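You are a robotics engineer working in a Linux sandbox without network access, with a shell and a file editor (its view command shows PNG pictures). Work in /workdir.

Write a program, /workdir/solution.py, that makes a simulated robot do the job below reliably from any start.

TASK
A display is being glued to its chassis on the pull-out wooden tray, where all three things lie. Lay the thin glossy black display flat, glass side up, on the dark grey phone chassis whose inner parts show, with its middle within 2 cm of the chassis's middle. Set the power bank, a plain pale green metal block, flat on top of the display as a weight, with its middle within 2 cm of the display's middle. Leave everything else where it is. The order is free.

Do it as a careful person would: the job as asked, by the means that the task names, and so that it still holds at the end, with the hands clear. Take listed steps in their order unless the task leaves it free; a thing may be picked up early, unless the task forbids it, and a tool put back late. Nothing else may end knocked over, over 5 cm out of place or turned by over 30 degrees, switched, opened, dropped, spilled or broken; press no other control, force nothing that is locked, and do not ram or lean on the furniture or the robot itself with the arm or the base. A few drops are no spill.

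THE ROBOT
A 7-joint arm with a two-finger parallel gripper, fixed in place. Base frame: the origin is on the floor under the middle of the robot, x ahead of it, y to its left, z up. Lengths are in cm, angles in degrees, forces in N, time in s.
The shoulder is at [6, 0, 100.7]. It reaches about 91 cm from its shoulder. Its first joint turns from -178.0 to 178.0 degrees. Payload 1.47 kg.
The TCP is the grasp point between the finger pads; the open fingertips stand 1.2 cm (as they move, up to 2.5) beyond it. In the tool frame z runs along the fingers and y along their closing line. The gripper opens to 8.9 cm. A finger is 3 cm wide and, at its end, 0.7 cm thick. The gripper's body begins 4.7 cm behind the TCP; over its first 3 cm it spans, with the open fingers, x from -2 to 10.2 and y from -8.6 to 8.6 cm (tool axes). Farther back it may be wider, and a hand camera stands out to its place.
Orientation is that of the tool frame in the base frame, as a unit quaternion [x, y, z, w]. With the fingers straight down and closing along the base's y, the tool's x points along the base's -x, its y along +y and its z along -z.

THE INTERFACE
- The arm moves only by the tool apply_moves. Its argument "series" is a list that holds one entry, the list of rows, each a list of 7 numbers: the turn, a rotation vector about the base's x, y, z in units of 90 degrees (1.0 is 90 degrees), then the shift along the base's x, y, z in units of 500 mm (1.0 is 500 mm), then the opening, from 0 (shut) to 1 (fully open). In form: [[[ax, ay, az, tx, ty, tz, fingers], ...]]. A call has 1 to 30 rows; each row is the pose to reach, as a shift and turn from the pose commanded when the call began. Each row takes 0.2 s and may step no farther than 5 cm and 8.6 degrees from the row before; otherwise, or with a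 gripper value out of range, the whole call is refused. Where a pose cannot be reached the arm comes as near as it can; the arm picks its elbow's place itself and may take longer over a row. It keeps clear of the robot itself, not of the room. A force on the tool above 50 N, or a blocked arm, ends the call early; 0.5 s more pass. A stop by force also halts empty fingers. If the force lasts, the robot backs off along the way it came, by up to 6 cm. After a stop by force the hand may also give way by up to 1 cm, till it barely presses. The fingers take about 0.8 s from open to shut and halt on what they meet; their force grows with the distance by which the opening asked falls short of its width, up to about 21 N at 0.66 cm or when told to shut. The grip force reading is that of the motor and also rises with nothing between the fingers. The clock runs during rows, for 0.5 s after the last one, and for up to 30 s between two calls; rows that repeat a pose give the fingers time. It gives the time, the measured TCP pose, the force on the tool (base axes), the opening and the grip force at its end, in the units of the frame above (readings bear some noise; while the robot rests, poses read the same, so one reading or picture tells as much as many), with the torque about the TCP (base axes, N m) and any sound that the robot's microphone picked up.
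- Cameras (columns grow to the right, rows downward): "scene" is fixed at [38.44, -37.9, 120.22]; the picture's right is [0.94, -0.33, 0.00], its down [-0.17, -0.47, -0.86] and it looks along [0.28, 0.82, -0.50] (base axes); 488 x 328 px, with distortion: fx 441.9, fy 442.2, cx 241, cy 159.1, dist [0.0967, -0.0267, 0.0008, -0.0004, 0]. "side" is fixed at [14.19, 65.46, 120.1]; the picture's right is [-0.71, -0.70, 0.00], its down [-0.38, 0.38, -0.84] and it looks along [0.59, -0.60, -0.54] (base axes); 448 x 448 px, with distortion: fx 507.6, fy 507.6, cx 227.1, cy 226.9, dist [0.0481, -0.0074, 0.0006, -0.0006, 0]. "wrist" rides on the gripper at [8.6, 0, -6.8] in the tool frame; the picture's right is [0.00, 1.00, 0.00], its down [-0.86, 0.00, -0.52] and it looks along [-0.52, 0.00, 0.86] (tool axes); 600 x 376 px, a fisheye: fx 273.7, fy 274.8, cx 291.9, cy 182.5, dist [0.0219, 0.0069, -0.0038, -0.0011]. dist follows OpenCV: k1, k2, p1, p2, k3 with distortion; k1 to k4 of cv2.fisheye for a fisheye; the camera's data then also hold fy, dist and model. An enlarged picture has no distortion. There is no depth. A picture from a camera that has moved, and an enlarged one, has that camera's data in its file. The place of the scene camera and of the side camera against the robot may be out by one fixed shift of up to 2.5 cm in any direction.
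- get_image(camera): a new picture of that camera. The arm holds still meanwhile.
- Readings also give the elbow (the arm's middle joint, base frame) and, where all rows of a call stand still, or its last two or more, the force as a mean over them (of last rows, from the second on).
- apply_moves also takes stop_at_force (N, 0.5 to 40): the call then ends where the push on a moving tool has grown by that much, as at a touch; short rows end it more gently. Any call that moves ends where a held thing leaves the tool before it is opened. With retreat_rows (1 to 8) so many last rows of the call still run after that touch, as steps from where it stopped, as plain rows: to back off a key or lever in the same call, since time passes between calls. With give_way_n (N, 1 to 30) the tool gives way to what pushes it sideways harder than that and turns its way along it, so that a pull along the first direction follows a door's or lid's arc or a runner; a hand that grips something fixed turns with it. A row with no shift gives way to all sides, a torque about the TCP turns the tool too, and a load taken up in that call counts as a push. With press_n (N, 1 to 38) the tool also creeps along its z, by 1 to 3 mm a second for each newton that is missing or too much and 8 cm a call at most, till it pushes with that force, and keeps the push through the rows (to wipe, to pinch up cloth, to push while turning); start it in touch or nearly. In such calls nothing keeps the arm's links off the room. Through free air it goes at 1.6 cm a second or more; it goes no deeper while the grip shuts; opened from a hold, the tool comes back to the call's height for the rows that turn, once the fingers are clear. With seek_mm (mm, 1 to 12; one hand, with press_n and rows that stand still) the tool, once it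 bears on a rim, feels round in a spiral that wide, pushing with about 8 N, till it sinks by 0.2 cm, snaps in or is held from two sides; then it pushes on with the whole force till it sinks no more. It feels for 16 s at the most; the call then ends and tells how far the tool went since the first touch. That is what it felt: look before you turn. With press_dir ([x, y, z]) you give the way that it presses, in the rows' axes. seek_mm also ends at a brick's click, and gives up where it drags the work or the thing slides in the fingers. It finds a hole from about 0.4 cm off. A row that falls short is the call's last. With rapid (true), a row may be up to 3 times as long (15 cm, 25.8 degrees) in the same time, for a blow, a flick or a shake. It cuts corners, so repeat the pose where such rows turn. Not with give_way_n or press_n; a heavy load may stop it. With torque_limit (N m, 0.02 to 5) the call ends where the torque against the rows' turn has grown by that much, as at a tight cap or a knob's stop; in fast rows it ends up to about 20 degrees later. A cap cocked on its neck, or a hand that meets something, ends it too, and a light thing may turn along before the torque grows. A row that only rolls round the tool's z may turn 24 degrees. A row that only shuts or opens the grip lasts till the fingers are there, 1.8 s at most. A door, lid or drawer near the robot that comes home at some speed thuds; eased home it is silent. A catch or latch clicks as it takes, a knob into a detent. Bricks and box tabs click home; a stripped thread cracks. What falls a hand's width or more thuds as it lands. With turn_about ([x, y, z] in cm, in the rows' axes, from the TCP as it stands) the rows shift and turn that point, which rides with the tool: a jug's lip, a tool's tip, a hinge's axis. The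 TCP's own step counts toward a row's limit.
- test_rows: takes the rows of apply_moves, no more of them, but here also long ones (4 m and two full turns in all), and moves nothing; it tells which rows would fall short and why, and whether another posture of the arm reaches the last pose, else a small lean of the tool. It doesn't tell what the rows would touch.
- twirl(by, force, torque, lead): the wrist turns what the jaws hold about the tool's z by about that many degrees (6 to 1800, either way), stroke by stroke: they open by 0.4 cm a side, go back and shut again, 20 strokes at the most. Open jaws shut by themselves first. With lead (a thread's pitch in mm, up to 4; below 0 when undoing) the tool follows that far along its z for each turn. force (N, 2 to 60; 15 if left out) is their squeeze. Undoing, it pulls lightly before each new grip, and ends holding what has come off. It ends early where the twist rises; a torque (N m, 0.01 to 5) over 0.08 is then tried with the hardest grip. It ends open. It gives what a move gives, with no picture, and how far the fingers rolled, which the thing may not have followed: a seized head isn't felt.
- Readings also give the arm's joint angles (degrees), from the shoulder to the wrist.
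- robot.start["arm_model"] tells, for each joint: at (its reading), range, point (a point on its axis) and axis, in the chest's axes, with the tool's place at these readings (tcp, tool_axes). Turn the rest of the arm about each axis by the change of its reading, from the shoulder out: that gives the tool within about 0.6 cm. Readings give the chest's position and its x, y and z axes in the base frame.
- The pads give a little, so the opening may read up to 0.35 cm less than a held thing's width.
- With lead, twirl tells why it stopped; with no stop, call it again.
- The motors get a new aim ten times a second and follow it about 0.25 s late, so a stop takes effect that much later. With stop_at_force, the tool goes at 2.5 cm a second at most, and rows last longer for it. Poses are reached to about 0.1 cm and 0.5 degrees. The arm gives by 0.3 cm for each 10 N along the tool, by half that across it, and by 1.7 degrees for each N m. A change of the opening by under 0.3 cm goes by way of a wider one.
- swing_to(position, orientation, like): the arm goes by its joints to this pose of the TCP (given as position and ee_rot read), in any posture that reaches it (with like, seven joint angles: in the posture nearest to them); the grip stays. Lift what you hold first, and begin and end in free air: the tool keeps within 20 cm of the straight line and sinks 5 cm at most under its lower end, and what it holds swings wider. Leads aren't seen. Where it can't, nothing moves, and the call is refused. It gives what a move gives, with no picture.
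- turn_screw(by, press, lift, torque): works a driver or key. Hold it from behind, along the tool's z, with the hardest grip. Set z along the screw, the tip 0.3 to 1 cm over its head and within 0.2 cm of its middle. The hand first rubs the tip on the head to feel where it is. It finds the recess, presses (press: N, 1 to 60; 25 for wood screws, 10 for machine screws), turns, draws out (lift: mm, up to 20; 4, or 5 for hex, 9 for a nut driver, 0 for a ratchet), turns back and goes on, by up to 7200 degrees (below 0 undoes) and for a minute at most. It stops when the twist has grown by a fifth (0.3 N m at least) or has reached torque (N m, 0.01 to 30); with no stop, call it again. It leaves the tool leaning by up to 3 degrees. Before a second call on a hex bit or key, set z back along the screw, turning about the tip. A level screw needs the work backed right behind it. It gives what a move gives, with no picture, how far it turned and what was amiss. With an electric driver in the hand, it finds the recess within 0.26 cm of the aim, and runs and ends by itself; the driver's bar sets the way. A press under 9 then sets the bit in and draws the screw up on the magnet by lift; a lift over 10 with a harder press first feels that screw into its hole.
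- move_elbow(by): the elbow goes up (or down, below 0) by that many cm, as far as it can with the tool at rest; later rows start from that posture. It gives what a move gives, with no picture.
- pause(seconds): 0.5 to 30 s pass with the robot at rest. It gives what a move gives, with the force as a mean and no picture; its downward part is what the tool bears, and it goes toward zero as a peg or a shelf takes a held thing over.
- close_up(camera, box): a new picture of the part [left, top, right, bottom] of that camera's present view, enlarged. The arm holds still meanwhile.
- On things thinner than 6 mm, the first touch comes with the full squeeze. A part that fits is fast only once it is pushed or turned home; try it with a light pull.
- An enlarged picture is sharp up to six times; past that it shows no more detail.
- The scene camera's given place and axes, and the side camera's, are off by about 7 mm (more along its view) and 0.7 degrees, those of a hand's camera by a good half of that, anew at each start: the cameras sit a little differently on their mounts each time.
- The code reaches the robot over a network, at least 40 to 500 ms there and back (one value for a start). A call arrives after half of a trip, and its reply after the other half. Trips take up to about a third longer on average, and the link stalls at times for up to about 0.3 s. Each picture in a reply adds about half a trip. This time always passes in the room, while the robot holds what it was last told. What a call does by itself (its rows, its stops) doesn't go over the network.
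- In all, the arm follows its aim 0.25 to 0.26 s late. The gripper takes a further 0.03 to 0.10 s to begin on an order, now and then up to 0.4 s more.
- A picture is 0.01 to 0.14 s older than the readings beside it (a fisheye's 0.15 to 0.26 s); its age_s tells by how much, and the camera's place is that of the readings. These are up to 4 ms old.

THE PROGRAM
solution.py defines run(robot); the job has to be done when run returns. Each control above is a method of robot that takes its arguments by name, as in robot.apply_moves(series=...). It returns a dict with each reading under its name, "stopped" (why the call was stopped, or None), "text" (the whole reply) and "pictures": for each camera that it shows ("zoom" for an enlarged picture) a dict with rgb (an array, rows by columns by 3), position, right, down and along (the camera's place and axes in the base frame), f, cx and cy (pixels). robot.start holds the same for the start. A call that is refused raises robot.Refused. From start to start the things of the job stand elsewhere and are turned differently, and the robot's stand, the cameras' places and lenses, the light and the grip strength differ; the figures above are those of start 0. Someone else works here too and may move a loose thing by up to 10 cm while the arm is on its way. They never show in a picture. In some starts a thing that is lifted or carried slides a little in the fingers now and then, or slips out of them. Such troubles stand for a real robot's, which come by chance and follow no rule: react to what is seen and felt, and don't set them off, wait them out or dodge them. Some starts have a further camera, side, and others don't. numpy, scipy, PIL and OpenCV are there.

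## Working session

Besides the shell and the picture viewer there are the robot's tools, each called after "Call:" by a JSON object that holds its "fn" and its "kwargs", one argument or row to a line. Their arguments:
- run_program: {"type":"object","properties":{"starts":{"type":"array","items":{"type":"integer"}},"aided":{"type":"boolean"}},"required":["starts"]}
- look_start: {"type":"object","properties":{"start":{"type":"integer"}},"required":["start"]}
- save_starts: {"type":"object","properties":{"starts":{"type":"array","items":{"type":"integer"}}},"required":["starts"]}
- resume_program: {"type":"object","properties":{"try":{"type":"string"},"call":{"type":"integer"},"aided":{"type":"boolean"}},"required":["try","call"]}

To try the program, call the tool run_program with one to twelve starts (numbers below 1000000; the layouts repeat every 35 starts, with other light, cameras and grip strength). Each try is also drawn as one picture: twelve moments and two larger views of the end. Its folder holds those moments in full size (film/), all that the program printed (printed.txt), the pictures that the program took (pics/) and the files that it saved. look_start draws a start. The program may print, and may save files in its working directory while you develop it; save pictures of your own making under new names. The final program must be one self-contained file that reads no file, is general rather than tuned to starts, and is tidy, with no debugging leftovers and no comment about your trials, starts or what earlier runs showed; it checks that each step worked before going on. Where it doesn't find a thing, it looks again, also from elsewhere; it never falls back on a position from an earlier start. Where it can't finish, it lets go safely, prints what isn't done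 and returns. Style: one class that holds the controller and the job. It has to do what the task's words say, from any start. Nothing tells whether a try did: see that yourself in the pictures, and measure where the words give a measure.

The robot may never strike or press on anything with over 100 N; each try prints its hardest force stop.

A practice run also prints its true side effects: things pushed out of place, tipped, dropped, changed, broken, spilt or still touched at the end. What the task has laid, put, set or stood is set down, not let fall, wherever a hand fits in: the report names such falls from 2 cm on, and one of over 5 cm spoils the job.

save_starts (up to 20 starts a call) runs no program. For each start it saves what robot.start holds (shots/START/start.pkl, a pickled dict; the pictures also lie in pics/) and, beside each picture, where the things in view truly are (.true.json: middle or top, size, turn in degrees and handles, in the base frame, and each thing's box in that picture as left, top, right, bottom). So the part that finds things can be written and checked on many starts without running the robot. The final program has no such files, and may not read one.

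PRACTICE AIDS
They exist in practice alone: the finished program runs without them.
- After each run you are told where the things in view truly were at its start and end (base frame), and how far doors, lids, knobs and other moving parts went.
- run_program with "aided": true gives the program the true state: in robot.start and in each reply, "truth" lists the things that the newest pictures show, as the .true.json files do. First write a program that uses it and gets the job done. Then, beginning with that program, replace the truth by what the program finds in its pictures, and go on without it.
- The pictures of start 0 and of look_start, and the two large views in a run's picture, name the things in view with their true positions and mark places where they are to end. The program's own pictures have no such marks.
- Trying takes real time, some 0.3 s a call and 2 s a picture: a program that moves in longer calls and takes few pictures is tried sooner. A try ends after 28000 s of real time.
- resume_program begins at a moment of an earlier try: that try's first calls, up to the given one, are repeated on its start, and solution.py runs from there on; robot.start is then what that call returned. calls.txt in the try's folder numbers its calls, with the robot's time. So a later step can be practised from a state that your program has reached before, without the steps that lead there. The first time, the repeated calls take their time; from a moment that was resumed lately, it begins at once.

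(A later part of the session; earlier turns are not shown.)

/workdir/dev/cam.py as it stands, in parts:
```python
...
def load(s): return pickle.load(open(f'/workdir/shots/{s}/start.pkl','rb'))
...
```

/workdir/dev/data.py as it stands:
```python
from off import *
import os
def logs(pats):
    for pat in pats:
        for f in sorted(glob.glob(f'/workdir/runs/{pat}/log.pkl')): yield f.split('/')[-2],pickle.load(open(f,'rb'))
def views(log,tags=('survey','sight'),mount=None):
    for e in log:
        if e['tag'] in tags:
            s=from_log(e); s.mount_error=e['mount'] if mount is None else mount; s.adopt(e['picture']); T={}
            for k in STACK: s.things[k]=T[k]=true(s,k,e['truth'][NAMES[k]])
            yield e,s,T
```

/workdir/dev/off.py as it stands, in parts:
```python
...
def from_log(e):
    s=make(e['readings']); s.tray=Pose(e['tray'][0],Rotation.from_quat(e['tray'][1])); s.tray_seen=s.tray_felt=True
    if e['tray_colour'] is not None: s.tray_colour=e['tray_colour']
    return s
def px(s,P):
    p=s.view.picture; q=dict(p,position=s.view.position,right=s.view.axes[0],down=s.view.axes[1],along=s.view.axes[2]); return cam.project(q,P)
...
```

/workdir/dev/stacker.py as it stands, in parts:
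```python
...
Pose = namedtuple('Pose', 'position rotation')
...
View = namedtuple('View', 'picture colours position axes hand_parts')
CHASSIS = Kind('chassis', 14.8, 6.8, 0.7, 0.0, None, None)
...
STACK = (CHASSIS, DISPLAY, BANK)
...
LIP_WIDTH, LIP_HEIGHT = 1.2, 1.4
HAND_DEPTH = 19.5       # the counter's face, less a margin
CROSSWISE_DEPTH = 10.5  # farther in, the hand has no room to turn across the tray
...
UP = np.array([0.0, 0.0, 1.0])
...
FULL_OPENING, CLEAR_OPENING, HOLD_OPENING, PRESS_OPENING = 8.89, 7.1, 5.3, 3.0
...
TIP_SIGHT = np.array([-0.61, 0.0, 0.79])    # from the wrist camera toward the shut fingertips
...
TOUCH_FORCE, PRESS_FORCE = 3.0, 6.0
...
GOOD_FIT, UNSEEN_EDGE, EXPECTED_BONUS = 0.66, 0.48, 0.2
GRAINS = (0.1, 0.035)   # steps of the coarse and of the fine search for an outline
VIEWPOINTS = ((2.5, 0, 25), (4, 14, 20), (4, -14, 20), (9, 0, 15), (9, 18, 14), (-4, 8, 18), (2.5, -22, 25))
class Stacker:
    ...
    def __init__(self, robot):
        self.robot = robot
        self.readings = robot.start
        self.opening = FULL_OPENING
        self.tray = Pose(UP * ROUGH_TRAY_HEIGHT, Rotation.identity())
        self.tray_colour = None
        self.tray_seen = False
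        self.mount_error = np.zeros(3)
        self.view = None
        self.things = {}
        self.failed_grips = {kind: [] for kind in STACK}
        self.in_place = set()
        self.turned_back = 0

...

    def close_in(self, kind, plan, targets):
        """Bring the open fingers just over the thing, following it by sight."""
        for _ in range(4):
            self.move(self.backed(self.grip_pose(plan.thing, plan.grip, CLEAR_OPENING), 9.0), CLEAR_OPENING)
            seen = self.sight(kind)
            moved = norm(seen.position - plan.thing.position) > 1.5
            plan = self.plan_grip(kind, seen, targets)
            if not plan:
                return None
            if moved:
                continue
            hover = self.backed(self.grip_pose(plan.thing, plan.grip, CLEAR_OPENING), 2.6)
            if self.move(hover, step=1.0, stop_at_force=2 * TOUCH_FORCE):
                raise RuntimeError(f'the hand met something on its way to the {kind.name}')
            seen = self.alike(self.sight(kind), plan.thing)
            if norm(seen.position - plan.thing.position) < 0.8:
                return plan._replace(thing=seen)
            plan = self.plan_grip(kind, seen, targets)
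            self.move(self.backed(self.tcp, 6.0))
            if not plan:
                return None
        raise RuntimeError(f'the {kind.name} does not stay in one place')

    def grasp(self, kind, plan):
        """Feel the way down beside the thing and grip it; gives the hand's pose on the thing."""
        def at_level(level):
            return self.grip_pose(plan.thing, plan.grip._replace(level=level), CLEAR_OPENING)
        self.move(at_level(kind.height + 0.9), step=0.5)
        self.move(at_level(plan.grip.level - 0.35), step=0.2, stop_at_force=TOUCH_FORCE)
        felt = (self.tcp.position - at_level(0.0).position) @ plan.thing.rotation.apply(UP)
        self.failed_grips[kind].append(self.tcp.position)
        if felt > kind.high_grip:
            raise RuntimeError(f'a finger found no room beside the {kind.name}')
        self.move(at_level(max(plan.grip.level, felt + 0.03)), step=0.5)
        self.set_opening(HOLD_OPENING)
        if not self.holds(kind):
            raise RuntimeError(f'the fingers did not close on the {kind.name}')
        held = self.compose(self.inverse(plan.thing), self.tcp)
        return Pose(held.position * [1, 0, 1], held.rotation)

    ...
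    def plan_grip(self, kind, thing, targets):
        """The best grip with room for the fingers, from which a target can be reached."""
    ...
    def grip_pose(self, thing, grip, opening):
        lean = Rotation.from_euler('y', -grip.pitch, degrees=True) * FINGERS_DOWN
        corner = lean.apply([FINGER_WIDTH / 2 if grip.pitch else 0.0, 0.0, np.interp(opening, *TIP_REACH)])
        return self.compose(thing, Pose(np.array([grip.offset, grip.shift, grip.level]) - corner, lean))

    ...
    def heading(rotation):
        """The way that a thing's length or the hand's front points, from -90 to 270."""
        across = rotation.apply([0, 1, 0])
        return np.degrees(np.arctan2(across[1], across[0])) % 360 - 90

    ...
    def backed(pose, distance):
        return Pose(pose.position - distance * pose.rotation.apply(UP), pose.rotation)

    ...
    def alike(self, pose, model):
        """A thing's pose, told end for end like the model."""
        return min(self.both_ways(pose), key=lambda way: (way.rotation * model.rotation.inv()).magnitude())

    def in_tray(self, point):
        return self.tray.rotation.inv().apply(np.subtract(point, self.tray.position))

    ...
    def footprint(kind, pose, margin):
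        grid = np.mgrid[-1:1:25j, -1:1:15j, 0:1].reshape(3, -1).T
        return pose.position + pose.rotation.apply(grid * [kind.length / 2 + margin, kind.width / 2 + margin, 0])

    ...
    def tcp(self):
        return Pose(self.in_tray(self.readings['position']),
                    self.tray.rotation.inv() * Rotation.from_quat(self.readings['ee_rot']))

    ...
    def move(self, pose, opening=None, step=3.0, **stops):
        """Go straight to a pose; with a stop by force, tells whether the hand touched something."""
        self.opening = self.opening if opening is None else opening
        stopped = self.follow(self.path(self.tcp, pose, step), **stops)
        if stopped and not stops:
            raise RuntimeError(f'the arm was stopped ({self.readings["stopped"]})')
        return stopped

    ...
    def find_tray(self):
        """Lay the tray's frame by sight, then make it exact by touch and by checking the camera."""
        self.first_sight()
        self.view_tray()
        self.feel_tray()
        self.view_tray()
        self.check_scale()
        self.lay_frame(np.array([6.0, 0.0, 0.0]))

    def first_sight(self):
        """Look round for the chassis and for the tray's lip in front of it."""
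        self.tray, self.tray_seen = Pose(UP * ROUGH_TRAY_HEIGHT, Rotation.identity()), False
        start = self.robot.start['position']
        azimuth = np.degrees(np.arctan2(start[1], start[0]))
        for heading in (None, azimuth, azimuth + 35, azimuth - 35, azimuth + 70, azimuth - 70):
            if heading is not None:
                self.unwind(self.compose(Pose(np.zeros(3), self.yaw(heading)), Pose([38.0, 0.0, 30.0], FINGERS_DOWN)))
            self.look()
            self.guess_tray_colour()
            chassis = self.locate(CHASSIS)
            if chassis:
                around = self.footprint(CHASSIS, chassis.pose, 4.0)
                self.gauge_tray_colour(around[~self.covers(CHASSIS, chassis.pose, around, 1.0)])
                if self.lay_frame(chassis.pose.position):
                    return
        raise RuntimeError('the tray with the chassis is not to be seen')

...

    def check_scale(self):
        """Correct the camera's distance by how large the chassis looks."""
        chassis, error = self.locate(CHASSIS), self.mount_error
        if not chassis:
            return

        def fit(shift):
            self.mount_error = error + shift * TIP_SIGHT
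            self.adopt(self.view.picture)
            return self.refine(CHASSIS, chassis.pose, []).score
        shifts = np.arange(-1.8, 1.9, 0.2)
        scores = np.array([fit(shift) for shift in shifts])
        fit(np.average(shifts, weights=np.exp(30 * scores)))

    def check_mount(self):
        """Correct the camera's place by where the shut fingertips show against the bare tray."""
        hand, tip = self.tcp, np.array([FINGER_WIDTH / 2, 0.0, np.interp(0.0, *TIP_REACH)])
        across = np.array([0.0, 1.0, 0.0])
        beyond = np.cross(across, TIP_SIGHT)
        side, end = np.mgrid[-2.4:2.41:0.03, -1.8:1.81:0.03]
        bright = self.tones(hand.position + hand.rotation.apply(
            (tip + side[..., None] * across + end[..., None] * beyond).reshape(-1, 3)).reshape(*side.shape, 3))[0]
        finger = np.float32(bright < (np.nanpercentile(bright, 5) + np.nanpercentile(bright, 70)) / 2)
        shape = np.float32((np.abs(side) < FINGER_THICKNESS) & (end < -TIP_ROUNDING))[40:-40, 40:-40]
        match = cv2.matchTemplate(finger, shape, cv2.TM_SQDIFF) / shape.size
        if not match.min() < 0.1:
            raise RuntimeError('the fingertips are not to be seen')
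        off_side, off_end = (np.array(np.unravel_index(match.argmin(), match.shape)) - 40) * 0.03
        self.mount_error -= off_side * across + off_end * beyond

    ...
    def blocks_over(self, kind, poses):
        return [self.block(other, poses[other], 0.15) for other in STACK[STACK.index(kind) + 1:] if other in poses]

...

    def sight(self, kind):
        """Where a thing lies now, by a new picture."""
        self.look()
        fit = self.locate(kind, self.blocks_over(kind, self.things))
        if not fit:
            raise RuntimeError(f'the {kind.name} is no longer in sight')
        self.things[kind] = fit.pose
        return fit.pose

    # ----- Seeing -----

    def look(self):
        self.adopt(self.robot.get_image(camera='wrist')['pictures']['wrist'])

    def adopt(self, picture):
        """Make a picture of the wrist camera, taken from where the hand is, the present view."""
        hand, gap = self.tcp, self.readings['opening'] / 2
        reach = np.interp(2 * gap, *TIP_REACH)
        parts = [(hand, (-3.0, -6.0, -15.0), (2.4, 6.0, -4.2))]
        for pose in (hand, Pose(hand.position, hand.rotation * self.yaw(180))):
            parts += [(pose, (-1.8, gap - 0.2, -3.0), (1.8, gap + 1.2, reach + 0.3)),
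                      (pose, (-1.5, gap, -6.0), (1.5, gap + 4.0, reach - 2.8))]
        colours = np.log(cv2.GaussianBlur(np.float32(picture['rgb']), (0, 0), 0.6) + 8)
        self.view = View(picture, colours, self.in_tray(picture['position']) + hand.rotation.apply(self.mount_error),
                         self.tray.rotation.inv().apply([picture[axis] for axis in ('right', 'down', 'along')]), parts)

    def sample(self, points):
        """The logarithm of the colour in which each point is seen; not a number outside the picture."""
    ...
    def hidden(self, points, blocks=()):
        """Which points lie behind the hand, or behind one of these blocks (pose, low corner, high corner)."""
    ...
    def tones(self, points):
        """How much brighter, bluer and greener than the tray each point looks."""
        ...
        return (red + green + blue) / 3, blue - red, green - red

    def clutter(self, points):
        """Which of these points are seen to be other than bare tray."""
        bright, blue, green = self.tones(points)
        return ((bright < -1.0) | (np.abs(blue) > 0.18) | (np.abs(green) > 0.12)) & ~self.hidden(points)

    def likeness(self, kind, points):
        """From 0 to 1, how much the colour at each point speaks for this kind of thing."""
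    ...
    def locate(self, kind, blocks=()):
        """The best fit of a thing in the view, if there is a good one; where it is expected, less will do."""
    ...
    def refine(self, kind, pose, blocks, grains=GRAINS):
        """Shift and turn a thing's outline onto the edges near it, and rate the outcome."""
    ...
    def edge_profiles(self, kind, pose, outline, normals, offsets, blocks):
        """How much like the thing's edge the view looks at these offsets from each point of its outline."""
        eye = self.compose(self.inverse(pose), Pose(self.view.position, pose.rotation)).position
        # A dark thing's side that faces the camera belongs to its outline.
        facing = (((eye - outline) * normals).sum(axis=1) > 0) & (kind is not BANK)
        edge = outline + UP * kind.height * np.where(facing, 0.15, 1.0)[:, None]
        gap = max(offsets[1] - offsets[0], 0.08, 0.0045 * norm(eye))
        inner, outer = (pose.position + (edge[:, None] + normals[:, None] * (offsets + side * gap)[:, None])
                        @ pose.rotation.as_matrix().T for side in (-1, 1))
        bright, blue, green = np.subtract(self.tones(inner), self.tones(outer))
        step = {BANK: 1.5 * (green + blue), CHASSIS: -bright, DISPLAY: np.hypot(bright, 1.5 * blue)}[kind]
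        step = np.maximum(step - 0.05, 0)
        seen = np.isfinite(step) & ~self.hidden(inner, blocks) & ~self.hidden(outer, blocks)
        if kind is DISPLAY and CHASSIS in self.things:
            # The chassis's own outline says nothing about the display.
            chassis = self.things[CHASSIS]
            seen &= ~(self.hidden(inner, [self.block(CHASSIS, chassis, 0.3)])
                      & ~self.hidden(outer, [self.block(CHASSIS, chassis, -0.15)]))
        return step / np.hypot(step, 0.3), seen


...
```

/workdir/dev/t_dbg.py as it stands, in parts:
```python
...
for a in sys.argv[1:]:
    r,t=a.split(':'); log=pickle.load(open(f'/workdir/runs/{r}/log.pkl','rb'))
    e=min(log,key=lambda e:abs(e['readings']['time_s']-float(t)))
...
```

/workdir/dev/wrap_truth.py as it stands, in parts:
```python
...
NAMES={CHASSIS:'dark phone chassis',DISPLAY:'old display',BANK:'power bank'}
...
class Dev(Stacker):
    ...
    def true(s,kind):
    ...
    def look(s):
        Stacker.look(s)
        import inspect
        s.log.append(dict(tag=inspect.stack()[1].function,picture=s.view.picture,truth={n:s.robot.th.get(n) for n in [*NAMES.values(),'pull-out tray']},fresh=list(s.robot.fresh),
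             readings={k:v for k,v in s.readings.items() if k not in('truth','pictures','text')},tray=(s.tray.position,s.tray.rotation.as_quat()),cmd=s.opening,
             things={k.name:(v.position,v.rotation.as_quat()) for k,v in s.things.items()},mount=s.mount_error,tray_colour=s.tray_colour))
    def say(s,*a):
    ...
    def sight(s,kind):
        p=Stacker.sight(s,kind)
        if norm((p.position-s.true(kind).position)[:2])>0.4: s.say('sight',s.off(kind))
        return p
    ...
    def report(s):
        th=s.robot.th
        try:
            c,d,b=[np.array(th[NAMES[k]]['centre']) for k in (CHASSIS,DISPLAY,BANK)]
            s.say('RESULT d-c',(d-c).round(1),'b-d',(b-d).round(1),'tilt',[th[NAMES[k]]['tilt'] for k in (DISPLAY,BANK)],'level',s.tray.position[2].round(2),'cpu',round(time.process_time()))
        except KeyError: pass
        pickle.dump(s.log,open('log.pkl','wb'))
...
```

```bash
cd /workdir/dev; cat t_first.py t_false.py t_replay.py t_scores.py t_bias.py; head -30 ../runs/021_start156/printed.txt; nproc
```

```text
from off import *
from multiprocessing import Pool
def one(k):
    st=cam.load(k); th=cam.truth(k); s=make(st)
    fits=[]; o=s.locate
    s.locate=lambda *a: (fits.append(o(*a)),fits[-1])[1]
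    s.look=lambda: s.adopt(st['pictures']['wrist'])
    try: s.first_sight(); ok=True
    except AttributeError: ok=False
    c=s.tray_colour-np.log((195,175,150)); g=cv2.cvtColor(st['pictures']['wrist']['rgb'],cv2.COLOR_RGB2GRAY).astype(np.float32)[60:300,120:480]
    noise=np.median(np.abs(g-cv2.blur(g,(3,3)))); sharp=np.percentile(np.abs(cv2.Laplacian(cv2.GaussianBlur(g,(0,0),.5),cv2.CV_32F)),99)/np.percentile(np.abs(cv2.Laplacian(cv2.GaussianBlur(g,(0,0),2),cv2.CV_32F)),99)
    p=s.in_tray(th[NAMES[CHASSIS]]['centre']) if NAMES[CHASSIS] in th else np.zeros(3)
    return [k,ok,fits[0].score if fits[0] else 0,s.heading(s.tray.rotation),p[0],c.mean(),c[2]-c[0],c[1]-c[0],noise/np.exp(c.mean()),sharp]
if __name__=='__main__':
    K=[b+i for b in (0,70,105,140,175,210,245) for i in range(20)]
    R=np.array(Pool().map(one,K)); np.set_printoptions(suppress=True,linewidth=150); ok=R[:,1]>0
    print('k ok score head x bright blue green noise sharp'); print(R[~ok].round(2)); R=R[ok]; print(np.percentile(R,[0,5,50,95,100],axis=0).round(2))
    for c in (2,5,6,8,9): o=R[np.argsort(R[:,c])]; print(c,[(int(r[0]),float(r[c].round(2))) for r in o[[0,1,2,3,-3,-2,-1]]])
from off import *
R=[]
for k in [*range(20),*range(70,90),*range(105,125)]:
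    st=cam.load(k); th=cam.truth(k); s=make(st); s.adopt(st['pictures']['wrist'])
    c=np.array(th[NAMES[CHASSIS]]['centre'])
    fits=[s.refine(CHASSIS,g,[]) for g in s.propose(CHASSIS,[])]
    fa=[f for f in fits if norm((f.pose.position-c)[:2])>4]
    if fa: f=max(fa,key=lambda f:f.score); R.append((round(f.score,2),k,s.yaw(-45).apply(f.pose.position-c).round()[:2].tolist()))
print(sorted(R)[::-1][:10])
from data import *
import stacker
from multiprocessing import Pool
def prior(e): return {k:Pose(e['things'][k.name][0],Rotation.from_quat(e['things'][k.name][1])) for k in STACK if k.name in e['things']}
def one(a):
    name,log,marg=a; out=[]
    if marg is not None: stacker.MARG[0]=marg
    for e,s,T in views(log,tags=('survey',)):
        if T[DISPLAY].position[2]<0.1 and marg is not None: continue
        st={k:('on' if T[k].position[2]>0.1 else '')+('covered' if any(s.overlap(k,o,-0.5) for o in STACK[STACK.index(k)+1:]) else '') for k in STACK}
        s.things=prior(e); found={}; s.pick_out(found)
        # errors relative to the chassis's error (calibration is common to all)
        for k in STACK:
            d=(found[k].position-T[k].position)[:2] if k in found else np.array([9,9.])
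            if k is not CHASSIS and CHASSIS in found and st[k][:2]=='on': d=d-(found[CHASSIS].position-T[CHASSIS].position)[:2]
            out.append((k.name,st[k],name,e['readings']['time_s'],d))
    return out
if __name__=='__main__':
    L=list(logs(sys.argv[1].split(',')))
    for marg in [float(x) for x in sys.argv[2:]] or [None]:
        R=sum(Pool().map(one,[(n,l,marg) for n,l in L]),[]); print('marg',marg)
        for key in sorted({r[:2] for r in R}):
            g=sorted([r for r in R if r[:2]==key],key=lambda r:-norm(r[4])); D=np.array([r[4] for r in g])
            print('  ',key,len(g),'mean',D.mean(0).round(2),'sd',D.std(0).round(2),[(r[2],r[3],r[4].round(1).tolist()) for r in g[:2]])
from data import *
from multiprocessing import Pool
def one(a):
    name,log=a; out=[]
    for e,s,T in views(log,tags=('survey','sight','chassis_stays')):
        for k in STACK:
            if e['tag']=='chassis_stays' and k is not CHASSIS: continue
            if e['tag']=='chassis_stays':
                held=DISPLAY if e['truth'][NAMES[DISPLAY]]['centre'][2]>68.3 else BANK
                t=e['truth'][NAMES[held]]; blocks=[s.block(held,Pose(s.in_tray(t['centre'])-UP*held.height/2,T[held].rotation),0.4)]
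            else: blocks=s.blocks_over(k,T)
            fe=s.refine(k,T[k],blocks); fits=[s.refine(k,g,blocks) for g in s.propose(k,blocks)]
            d=lambda f: norm((f.pose.position-T[k].position)[:2])
            tr=[f for f in fits if d(f)<0.8]; fa=[f for f in fits if d(f)>=0.8 and s.on_tray(f.pose.position)]
            bf=max(fa,key=lambda f:f.score,default=None)
            cover='covered' if any(s.overlap(k,o,-0.5) for o in STACK[STACK.index(k)+1:]) else ''
            on='on' if T[k].position[2]>0.1 else ''
            out.append(dict(name=name,t=e['readings']['time_s'],tag=e['tag'],kind=k.name,state=on+cover,exp=fe.score,vis=fe.visible,err=d(fe),prop=max([f.score for f in tr],default=0),false=bf.score if bf else 0,fd=d(bf) if bf else 0,fpos=bf.pose.position.round(1) if bf else None,dist=norm((s.tcp.position-T[k].position)[:2])))
    return out
if __name__=='__main__':
    R=sum(Pool().map(one,list(logs(sys.argv[1:]))),[])
    pickle.dump(R,open('scores.pkl','wb'))
    import collections
    G=collections.defaultdict(list)
    for r in R:
        if r['tag']=='sight' and r['dist']>7: continue
        G[r['tag'],r['kind'],r['state']].append(r)
    for k in sorted(G):
        g=G[k]; f=lambda n:np.array([r[n] for r in g]); w=max(g,key=lambda r:r['false'])
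        print(k,len(g),'exp %.2f..%.2f'%(f('exp').min(),np.median(f('exp'))),'vis %.2f'%f('vis').min(),'err<%.2f'%f('err').max(),'prop %.2f..%.2f'%(f('prop').min(),np.median(f('prop'))),'false<%.2f'%f('false').max(),w['name'],w['t'],w['fpos'],round(w['fd'],1),'margin %.2f'%(f('exp')-f('false')).min())
from data import *
import collections
G=collections.defaultdict(list)
for name,log in logs(sys.argv[1].split(',')):
    seen=set()
    for e,s,T in views(log):
        for k in STACK:
            if T[k].position[2]>0.1 or any(s.overlap(k,o,0) for o in STACK if o is not k): continue
            if e['tag']=='sight' and norm((s.tcp.position-T[k].position)[:2])>6: continue
            key=(e['tag'],k.name,round(s.tcp.position[2]/6))
            if key in seen: continue
            seen.add(key)
            f=s.refine(k,T[k],[]); d=f.pose.position-T[k].position
            if f.score>0.7: G[key].append(s.yaw(-s.heading(s.tcp.rotation)).apply(d)[:2])
    print(name,e['mount'].round(2),end='; ')
print()
for k in sorted(G): print(k,len(G[k]),np.mean(G[k],0).round(2),np.std(G[k],0).round(2))
Trouble: something lies where the tray was to be felt.
14s    op 0.01 z 7.0 None
Trouble: something lies where the tray was to be felt.
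24s    op 0.0 z 7.0 None
Trouble: something lies where the tray was to be felt.
34s    op 0.01 z 7.3 None
Trouble: something lies where the tray was to be felt.
43s    op 0.0 z 7.0 None
Trouble: something lies where the tray was to be felt.
53s    op 0.02 z 6.9 None
96s grasp disp [16.5, 12.7, 0.0] 0 [-1.6, 0.0, 0.2, 16.0] lvl 0.06 op 6.21 F 25.0
139s grasp powe [5.0, -21.7, 0.0] 0 [0.0, 0.0, 0.3, 0.0] lvl 0.04 op 6.23 F 24.2
Done: the display lies on the chassis, with the power bank on top.
160s RESULT d-c [-0.1  0.   0.5] b-d [0.  0.1 0.7] tilt [0, 0] level 66.98 cpu 26
2
```

```bash
cd /workdir/dev; python - <<'E'
from data import *
log=pickle.load(open('/workdir/runs/021_start156/log.pkl','rb'))
ims=[]
for e in log:
    if e['tag']=='check_bare':
        s=from_log(e); s.mount_error=np.zeros(3); s.adopt(e['picture'])
        spot=s.tcp.position*[1,1,0]
        P=spot + np.mgrid[-2:2:9j, -1.5:1.5:7j, 0:1].reshape(3, -1).T
        b,bl,g=s.tones(P)
        print(e['readings']['time_s'],s.tcp.position.round(1),s.tray_colour.round(2),s.clutter(P).mean().round(2),np.percentile(b,[5,50,95]).round(2),np.percentile(bl,[5,50,95]).round(2),np.percentile(g,[5,50,95]).round(2))
        im=e['picture']['rgb'].copy()
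        for p,c in zip(px(s,P),s.clutter(P)): cv2.circle(im,(int(p[0]),int(p[1])),1,(255,0,0) if c else (0,160,0),-1)
        ims.append(im)
v=[e['picture']['rgb'] for e in log if e['tag']=='view_tray']
cv2.imwrite('v.png',np.vstack([np.hstack([v[0],ims[0]]),np.hstack(ims[-2:])])[...,::-1])
E
```

```text
14.1 [ 8.9 23.   7. ] [5.54 5.43 5.31] 0.44 [-0.96  0.12  0.14] [-0.    0.17  0.23] [-0.    0.11  0.12]
23.9 [ 9. 23.  7.] [5.55 5.45 5.32] 0.56 [-0.95  0.12  0.13] [0.02 0.19 0.24] [-0.01  0.11  0.11]
33.7 [ 9.3 23.8  7.3] [5.47 5.36 5.23] 0.52 [-0.76  0.2   0.22] [0.06 0.19 0.24] [0.01 0.11 0.11]
43.4 [ 9.  23.1  7. ] [5.57 5.47 5.34] 0.54 [-0.94  0.1   0.11] [-0.01  0.19  0.22] [-0.01  0.09  0.1 ]
53.4 [ 9.2 22.9  6.9] [5.54 5.43 5.3 ] 0.65 [-0.9   0.14  0.15] [0.02 0.21 0.24] [-0.    0.11  0.11]
63.3 [ 9.  23.1  6.8] [5.57 5.52 5.4 ] 0.0 [-1.01  0.05  0.07] [-0.04  0.1   0.17] [-0.07  0.05  0.05]
69.2 [ 9.  23.1  4.4] [5.57 5.52 5.4 ] 0.0 [-1.25 -0.02  0.05] [-0.05  0.02  0.11] [-0.06 -0.01  0.05]
```

View /workdir/dev/v.png

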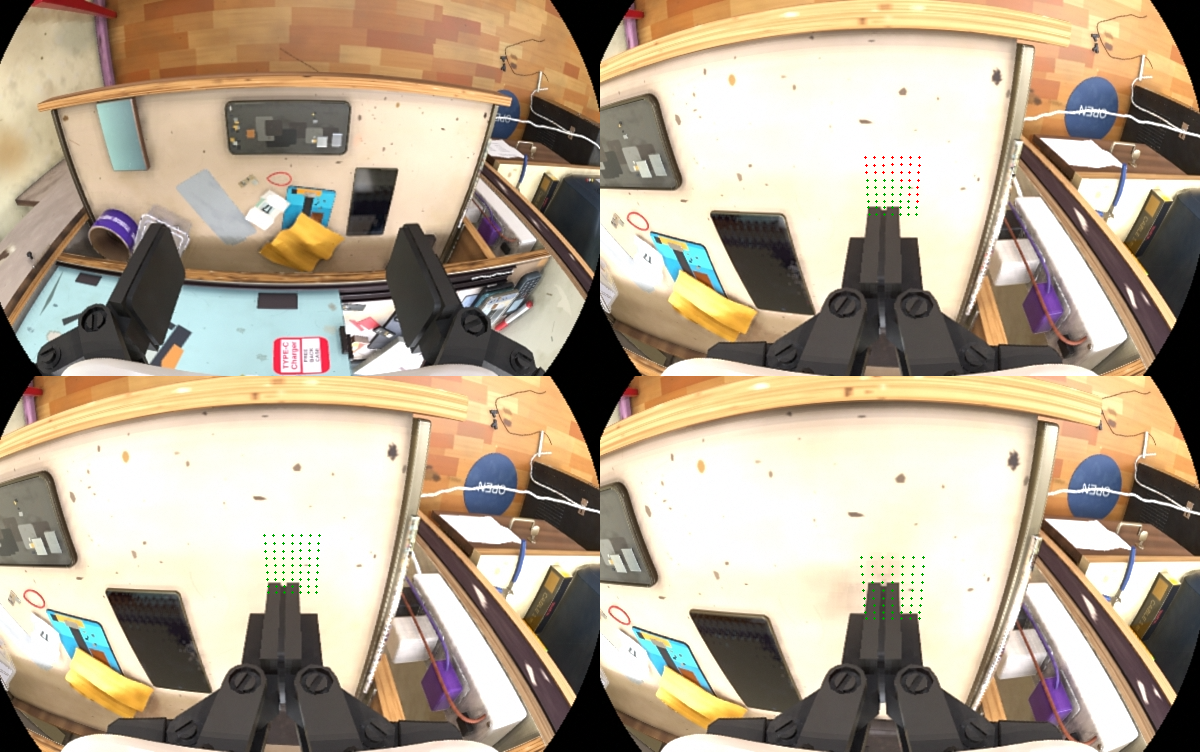

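```bash
cd /workdir/dev; cp stacker.py stacker_021.py; python - <<'E'
s=open('stacker.py').read()
def rep(a,b,n=1):
    global s
    assert s.count(a)==n,(a,s.count(a)); s=s.replace(a,b)
rep("""        self.mount_error = np.zeros(3)
""","""        self.mount_error, self.range_error = np.zeros(3), 0.0
""")
rep("""        self.check_scale()
""","""        self.size_up_chassis()
""")
rep("""            chassis = self.locate(CHASSIS)
            if chassis:
                around""","""            chassis = self.size_up_chassis()
            if chassis:
                around""")
a=s.index("    def check_scale(self):"); b=s.index("    def check_mount(self):")
s=s[:a]+'''    def size_up_chassis(self):
        """Find the chassis in the view, and correct the camera's distance by how large it looks."""
        def assume(error):
            self.range_error = error
            self.adopt(self.view.picture)

        before = self.range_error
        for error in (before, before + 1.2, before - 1.2):
            assume(error)
            chassis = self.locate(CHASSIS)
            if chassis:
                break
        else:
            assume(before)
            return None
        errors, weights = np.arange(-2.4, 2.5, 0.2), []
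        for error in errors:
            assume(error)
            weights.append(np.exp(30 * self.refine(CHASSIS, chassis.pose, []).score))
        assume(np.average(errors, weights=weights))
        return self.refine(CHASSIS, chassis.pose, [])

'''+s[b:]
rep("""        self.view = View(picture, colours, self.in_tray(picture['position']) + hand.rotation.apply(self.mount_error),
                         self.tray.rotation.inv().apply([picture[axis] for axis in ('right', 'down', 'along')]), parts)
""","""        error = hand.rotation.apply(self.mount_error + self.range_error * TIP_SIGHT)
        axes = self.tray.rotation.inv().apply([picture[axis] for axis in ('right', 'down', 'along')])
        self.view = View(picture, colours, self.in_tray(picture['position']) + error, axes, parts)
""")
rep("""        bright, blue, green = self.tones(points)
        return ((bright < -1.0) | (np.abs(blue) > 0.18) | (np.abs(green) > 0.12)) & ~self.hidden(points)
""","""        bright, blue, green = self.tones(points)
        cooler = ((blue > 0.18) | (green > 0.12)) & (self.sample(points)[..., 0] < GLARE)
        return ((bright < -1.0) | (blue < -0.18) | (green < -0.12) | cooler) & ~self.hidden(points)
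""")
rep("""GRAINS = (0.1""","""GLARE = np.log(250 + 8)  # where the red is burnt out, the tray loses its tint
GRAINS = (0.1""")
rep("""        seen = np.isfinite(step) & ~self.hidden(inner, blocks) & ~self.hidden(outer, blocks)
""","""        blocks = [*blocks, LIP] if self.tray_seen else blocks
        seen = np.isfinite(step) & ~self.hidden(inner, blocks) & ~self.hidden(outer, blocks)
""")
rep("""HAND_DEPTH = 19.5 ""","""LIP = (Pose(np.zeros(3), Rotation.identity()), (-LIP_WIDTH, -50.0, 0.0), (0.25, 50.0, LIP_HEIGHT))
HAND_DEPTH = 19.5 """)
open('stacker.py','w').write(s)
w=open('wrap_truth.py').read().replace("mount=s.mount_error,","mount=s.mount_error+s.range_error*TIP_SIGHT,"); open('wrap_truth.py','w').write(w)
E
cat > t_scale.py <<'E'
# range error by size (with / without the lip block) against the value that fits the truth best
from data import *
import stacker
from multiprocessing import Pool
LIP0=stacker.LIP
def one(a):
    name,log=a
    ix=[i for i,e in enumerate(log) if e['tag']=='survey']
    if not ix: return None
    e=log[ix[0]]; m=e['mount']; lat=m-TIP_SIGHT*(m@TIP_SIGHT)/(TIP_SIGHT@TIP_SIGHT)
    out=[]
    for lip in (0,1):
        stacker.LIP=LIP0 if lip else (LIP0[0],(0,0,500),(1,1,501))
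        _,s,T=next(views([e],mount=lat)); s.things={}
        f=s.size_up_chassis(); out+=[s.range_error,f.score if f else 0]
    # truth-based: spread of the three things' errors
    best=[]
    for r in np.arange(-2,2.1,0.2):
        _,s,T=next(views([e],mount=lat+r*TIP_SIGHT)); D=np.array([(s.refine(k,T[k],[]).pose.position-T[k].position)[:2] for k in STACK]); best.append((D[:,1].std(),r))
    return name,T[CHASSIS].position[0],*out,min(best)[1],m@TIP_SIGHT
if __name__=='__main__':
    R=[r for r in Pool().map(one,list(logs(sys.argv[1].split(',')))) if r]
    for r in sorted(R,key=lambda r:r[1]): print(r[0],np.round(r[1:],2))
    A=np.array([r[1:] for r in R]); print('nolip',(A[:,1]-A[:,5]).mean(),(A[:,1]-A[:,5]).std(),'lip',(A[:,3]-A[:,5]).mean(),(A[:,3]-A[:,5]).std())
E
time python t_scale.py '01[4-9]_*,02*'
```

```text
021_start252 [4.32 1.46 0.68 1.72 0.68 1.4  0.  ]
021_start219 [4.9  1.19 0.92 1.19 0.92 1.   1.  ]
021_start179 [4.91 0.26 0.86 0.26 0.86 0.2  0.3 ]
016_start76 [ 4.96 -0.2   0.89 -0.2   0.89 -0.4  -0.25]
021_start156 [5.08 0.8  0.9  0.8  0.9  0.6  0.75]
021_start81 [ 5.13  0.08  0.87  0.08  0.87 -0.    0.1 ]
016_start84 [ 5.24 -0.78  0.91 -0.78  0.91 -0.8  -0.71]
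021_start176 [ 5.29  0.21  0.74  0.21  0.74 -0.    0.15]
nolip 0.12727632614108933 0.07251594274941 lip 0.1595485330511734 0.08955877814498046
real	0m31.747s
user	0m55.491s
sys	0m1.341s
```

```bash
cd /workdir/dev; cat > t_sides.py <<'E'
from data import *
for a in sys.argv[1:]:
    r,t,sh=a.split(':'); log=pickle.load(open(f'/workdir/runs/{r}/log.pkl','rb'))
    e=min(log,key=lambda e:abs(e['readings']['time_s']-float(t)))
    _,s,T=next(views([e],tags=(e['tag'],),mount=e['mount']+float(sh)*TIP_SIGHT))
    k=CHASSIS; f=s.refine(k,T[k],[]); pose=f.pose
    half = np.array([k.length / 2, k.width / 2, 0.0])
    normals = np.repeat([[1.0, 0, 0], [-1, 0, 0], [0, 1, 0], [0, -1, 0]], 20, axis=0)
    outline = normals * half + np.tile(np.linspace(-1, 1, 20), 4)[:, None] * np.abs(normals[:, [1, 0, 2]]) * (half - 0.7)
    c,seen=s.edge_profiles(k,pose,outline,normals,np.arange(-8,9)*0.07,[])
    print(a,round(f.score,2),pose.position.round(2),s.heading(pose.rotation)); print(np.where(seen,c,np.nan).reshape(4,20,-1).mean(1).round(2))
    face = s.footprint(k, pose, -0.4) + UP * k.height; print('like',s.likeness(k,face).mean(),np.percentile(s.tones(face)[0],[10,50,90]))
E
python t_sides.py 021_start252:34.9:1.4 021_start176:30:0 | cat
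```

```text
021_start252:34.9:1.4 0.68 [4.12 2.88 0.  ] 269.65668088690893
[[0.   0.   0.   0.   0.09 0.26 0.54 0.73 0.79 0.78 0.68 0.52 0.33 0.2
  0.14 0.13 0.11]
 [0.   0.   0.   0.   0.   0.09 0.4  0.7  0.8  0.8  0.73 0.61 0.44 0.26
  0.13 0.06 0.02]
 [0.   0.   0.   0.   0.08 0.19 0.3  0.38 0.42 0.37 0.3  0.26 0.2  0.15
  0.12 0.12 0.12]
 [0.   0.   0.   0.03 0.18 0.51 0.8  0.87 0.86  nan  nan  nan  nan  nan
   nan  nan  nan]]
like 0.7158805 [-0.75348128 -0.5548169  -0.23422499]
021_start176:30:0 0.75 [5.22 1.34 0.  ] 90.06900924408887
[[0.   0.   0.   0.   0.   0.29 0.82 0.87 0.75 0.43 0.16 0.12 0.15 0.15
  0.1  0.05 0.01]
 [0.   0.   0.   0.01 0.19 0.55 0.75 0.79 0.76 0.66 0.51 0.33 0.17 0.06
  0.   0.   0.  ]
 [0.   0.   0.   0.   0.   0.04 0.25 0.61 0.71 0.65 0.47 0.29 0.21 0.13
  0.03 0.   0.  ]
 [0.   0.   0.   0.   0.   0.06 0.51 0.8  0.82 0.69 0.39 0.12 0.03 0.04
  0.05 0.03 0.02]]
like 0.69839454 [-0.76044065 -0.57902193 -0.27940512]
```

```bash
cd /workdir/dev; python - <<'E'
s=open('t_first.py').read()
s=s.replace("""    fits=[]; o=s.locate
    s.locate=lambda *a: (fits.append(o(*a)),fits[-1])[1]""","""    fits=[]; o=s.size_up_chassis
    s.size_up_chassis=lambda *a: (fits.append(o(*a)),fits[-1])[1]""")
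s=s.replace("noise/np.exp(c.mean()),sharp]","noise/np.exp(c.mean()),sharp,s.range_error,norm(fits[0].pose.position[:2]-np.array(th[NAMES[CHASSIS]]['centre'][:2])) if fits[0] else 0]")
s=s.replace("for c in (2,5,6,8,9)","for c in (2,5,6,8,9,10,11)")
open('t_first.py','w').write(s)
E
time python t_first.py
```

```text
k ok score head x bright blue green noise sharp
[[ 12.     0.     0.     0.    60.8   -0.06   0.02   0.     0.83   5.67   0.     0.  ]
 [219.     0.     0.     0.    53.7   -0.06   0.04   0.02   0.82   7.33   0.     0.  ]]
[[  0.     1.     0.71  43.54   2.85  -0.65  -0.12  -0.07   0.57   3.03  -1.38   0.02]
 [  6.85   1.     0.77  44.49   4.28  -0.18  -0.08  -0.05   0.65   3.7   -1.04   0.11]
 [149.5    1.     0.9   45.07   5.29   0.01  -0.01  -0.01   0.77   5.32  -0.1    0.48]
 [257.15   1.     0.95  45.67   5.99   0.16   0.09   0.03   0.97   8.13   0.88   0.97]
 [264.     1.     0.97  47.08   6.18   0.3    0.11   0.06   1.08   8.99   1.4    1.4 ]]
2 [(153, 0.71), (220, 0.73), (179, 0.75), (251, 0.76), (193, 0.95), (158, 0.95), (263, 0.97)]
5 [(81, -0.65), (1, -0.23), (80, -0.22), (256, -0.2), (212, 0.23), (85, 0.27), (156, 0.3)]
6 [(5, -0.12), (123, -0.1), (121, -0.09), (179, -0.09), (3, 0.11), (6, 0.11), (193, 0.11)]
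8 [(216, 0.57), (85, 0.6), (252, 0.6), (227, 0.62), (192, 1.04), (81, 1.06), (151, 1.08)]
9 [(176, 3.03), (117, 3.31), (221, 3.46), (227, 3.53), (158, 8.5), (88, 8.54), (193, 8.99)]
10 [(84, -1.38), (258, -1.2), (73, -1.15), (107, -1.12), (88, 1.26), (154, 1.3), (252, 1.4)]
11 [(213, 0.02), (79, 0.02), (178, 0.04), (210, 0.07), (217, 1.16), (112, 1.21), (258, 1.4)]
real	2m45.240s
user	4m55.020s
sys	0m3.740s
```

```bash
cd /workdir/dev; python - <<'E'
s=open('stacker.py').read()
a=s.index("    def close_in(self"); b=s.index("    def grasp(self")
s=s[:a]+'''    def close_in(self, kind, plan, targets):
        """Bring the open fingers just over the thing, following it by sight; no plan if it cannot be gripped."""
        unclear = False
        for _ in range(5):
            self.move(self.backed(self.grip_pose(plan.thing, plan.grip, CLEAR_OPENING), 9.0), CLEAR_OPENING)
            seen = self.sight(kind)
            if not seen:
                break
            moved = norm(seen.position - plan.thing.position) > 1.5
            plan = self.plan_grip(kind, seen, targets)
            if not plan:
                return None
            if moved:
                continue
            hover = self.backed(self.grip_pose(plan.thing, plan.grip, CLEAR_OPENING), 2.6)
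            if self.move(hover, step=1.0, stop_at_force=2 * TOUCH_FORCE):
                break
            seen = self.sight(kind)
            if seen and norm(seen.position - plan.thing.position) < 0.8:
                return plan._replace(thing=self.alike(seen, plan.thing))
            if not seen and unclear:
                return plan     # it was seen here twice from higher up
            unclear = not seen
            self.move(self.backed(self.tcp, 6.0))
            plan = self.plan_grip(kind, self.things[kind], targets)
            if not plan:
                return None
        self.failed_grips[kind].append(self.grip_pose(plan.thing, plan.grip, CLEAR_OPENING).position)
        raise RuntimeError(f'the hand did not get over the {kind.name}')

'''+s[b:]
a=s.index("    def sight(self"); b=s.index("    # ----- Seeing")
s=s[:a]+'''    def sight(self, kind):
        """Where a thing lies now, by a new picture, if that shows it."""
        self.look()
        fit = self.locate(kind, self.blocks_over(kind, self.things))
        if not fit:
            return None
        self.things[kind] = fit.pose
        return fit.pose

'''+s[b:]
open('stacker.py','w').write(s)
w=open('wrap_truth.py').read()
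w=w.replace("""        if norm((p.position-s.true(kind).position)[:2])>0.4""","""        if not p: s.say('sight none',kind.name,s.tcp.position.round(1))
        elif norm((p.position-s.true(kind).position)[:2])>0.4""")
w=w.replace("'cpu',round","'range',round(s.range_error,1),'cpu',round")
open('wrap_truth.py','w').write(w)
E
cat stacker.py wrap_truth.py > ../solution.py; python -c "import ast;ast.parse(open('/workdir/solution.py').read())"
```

```text
(no output)
```

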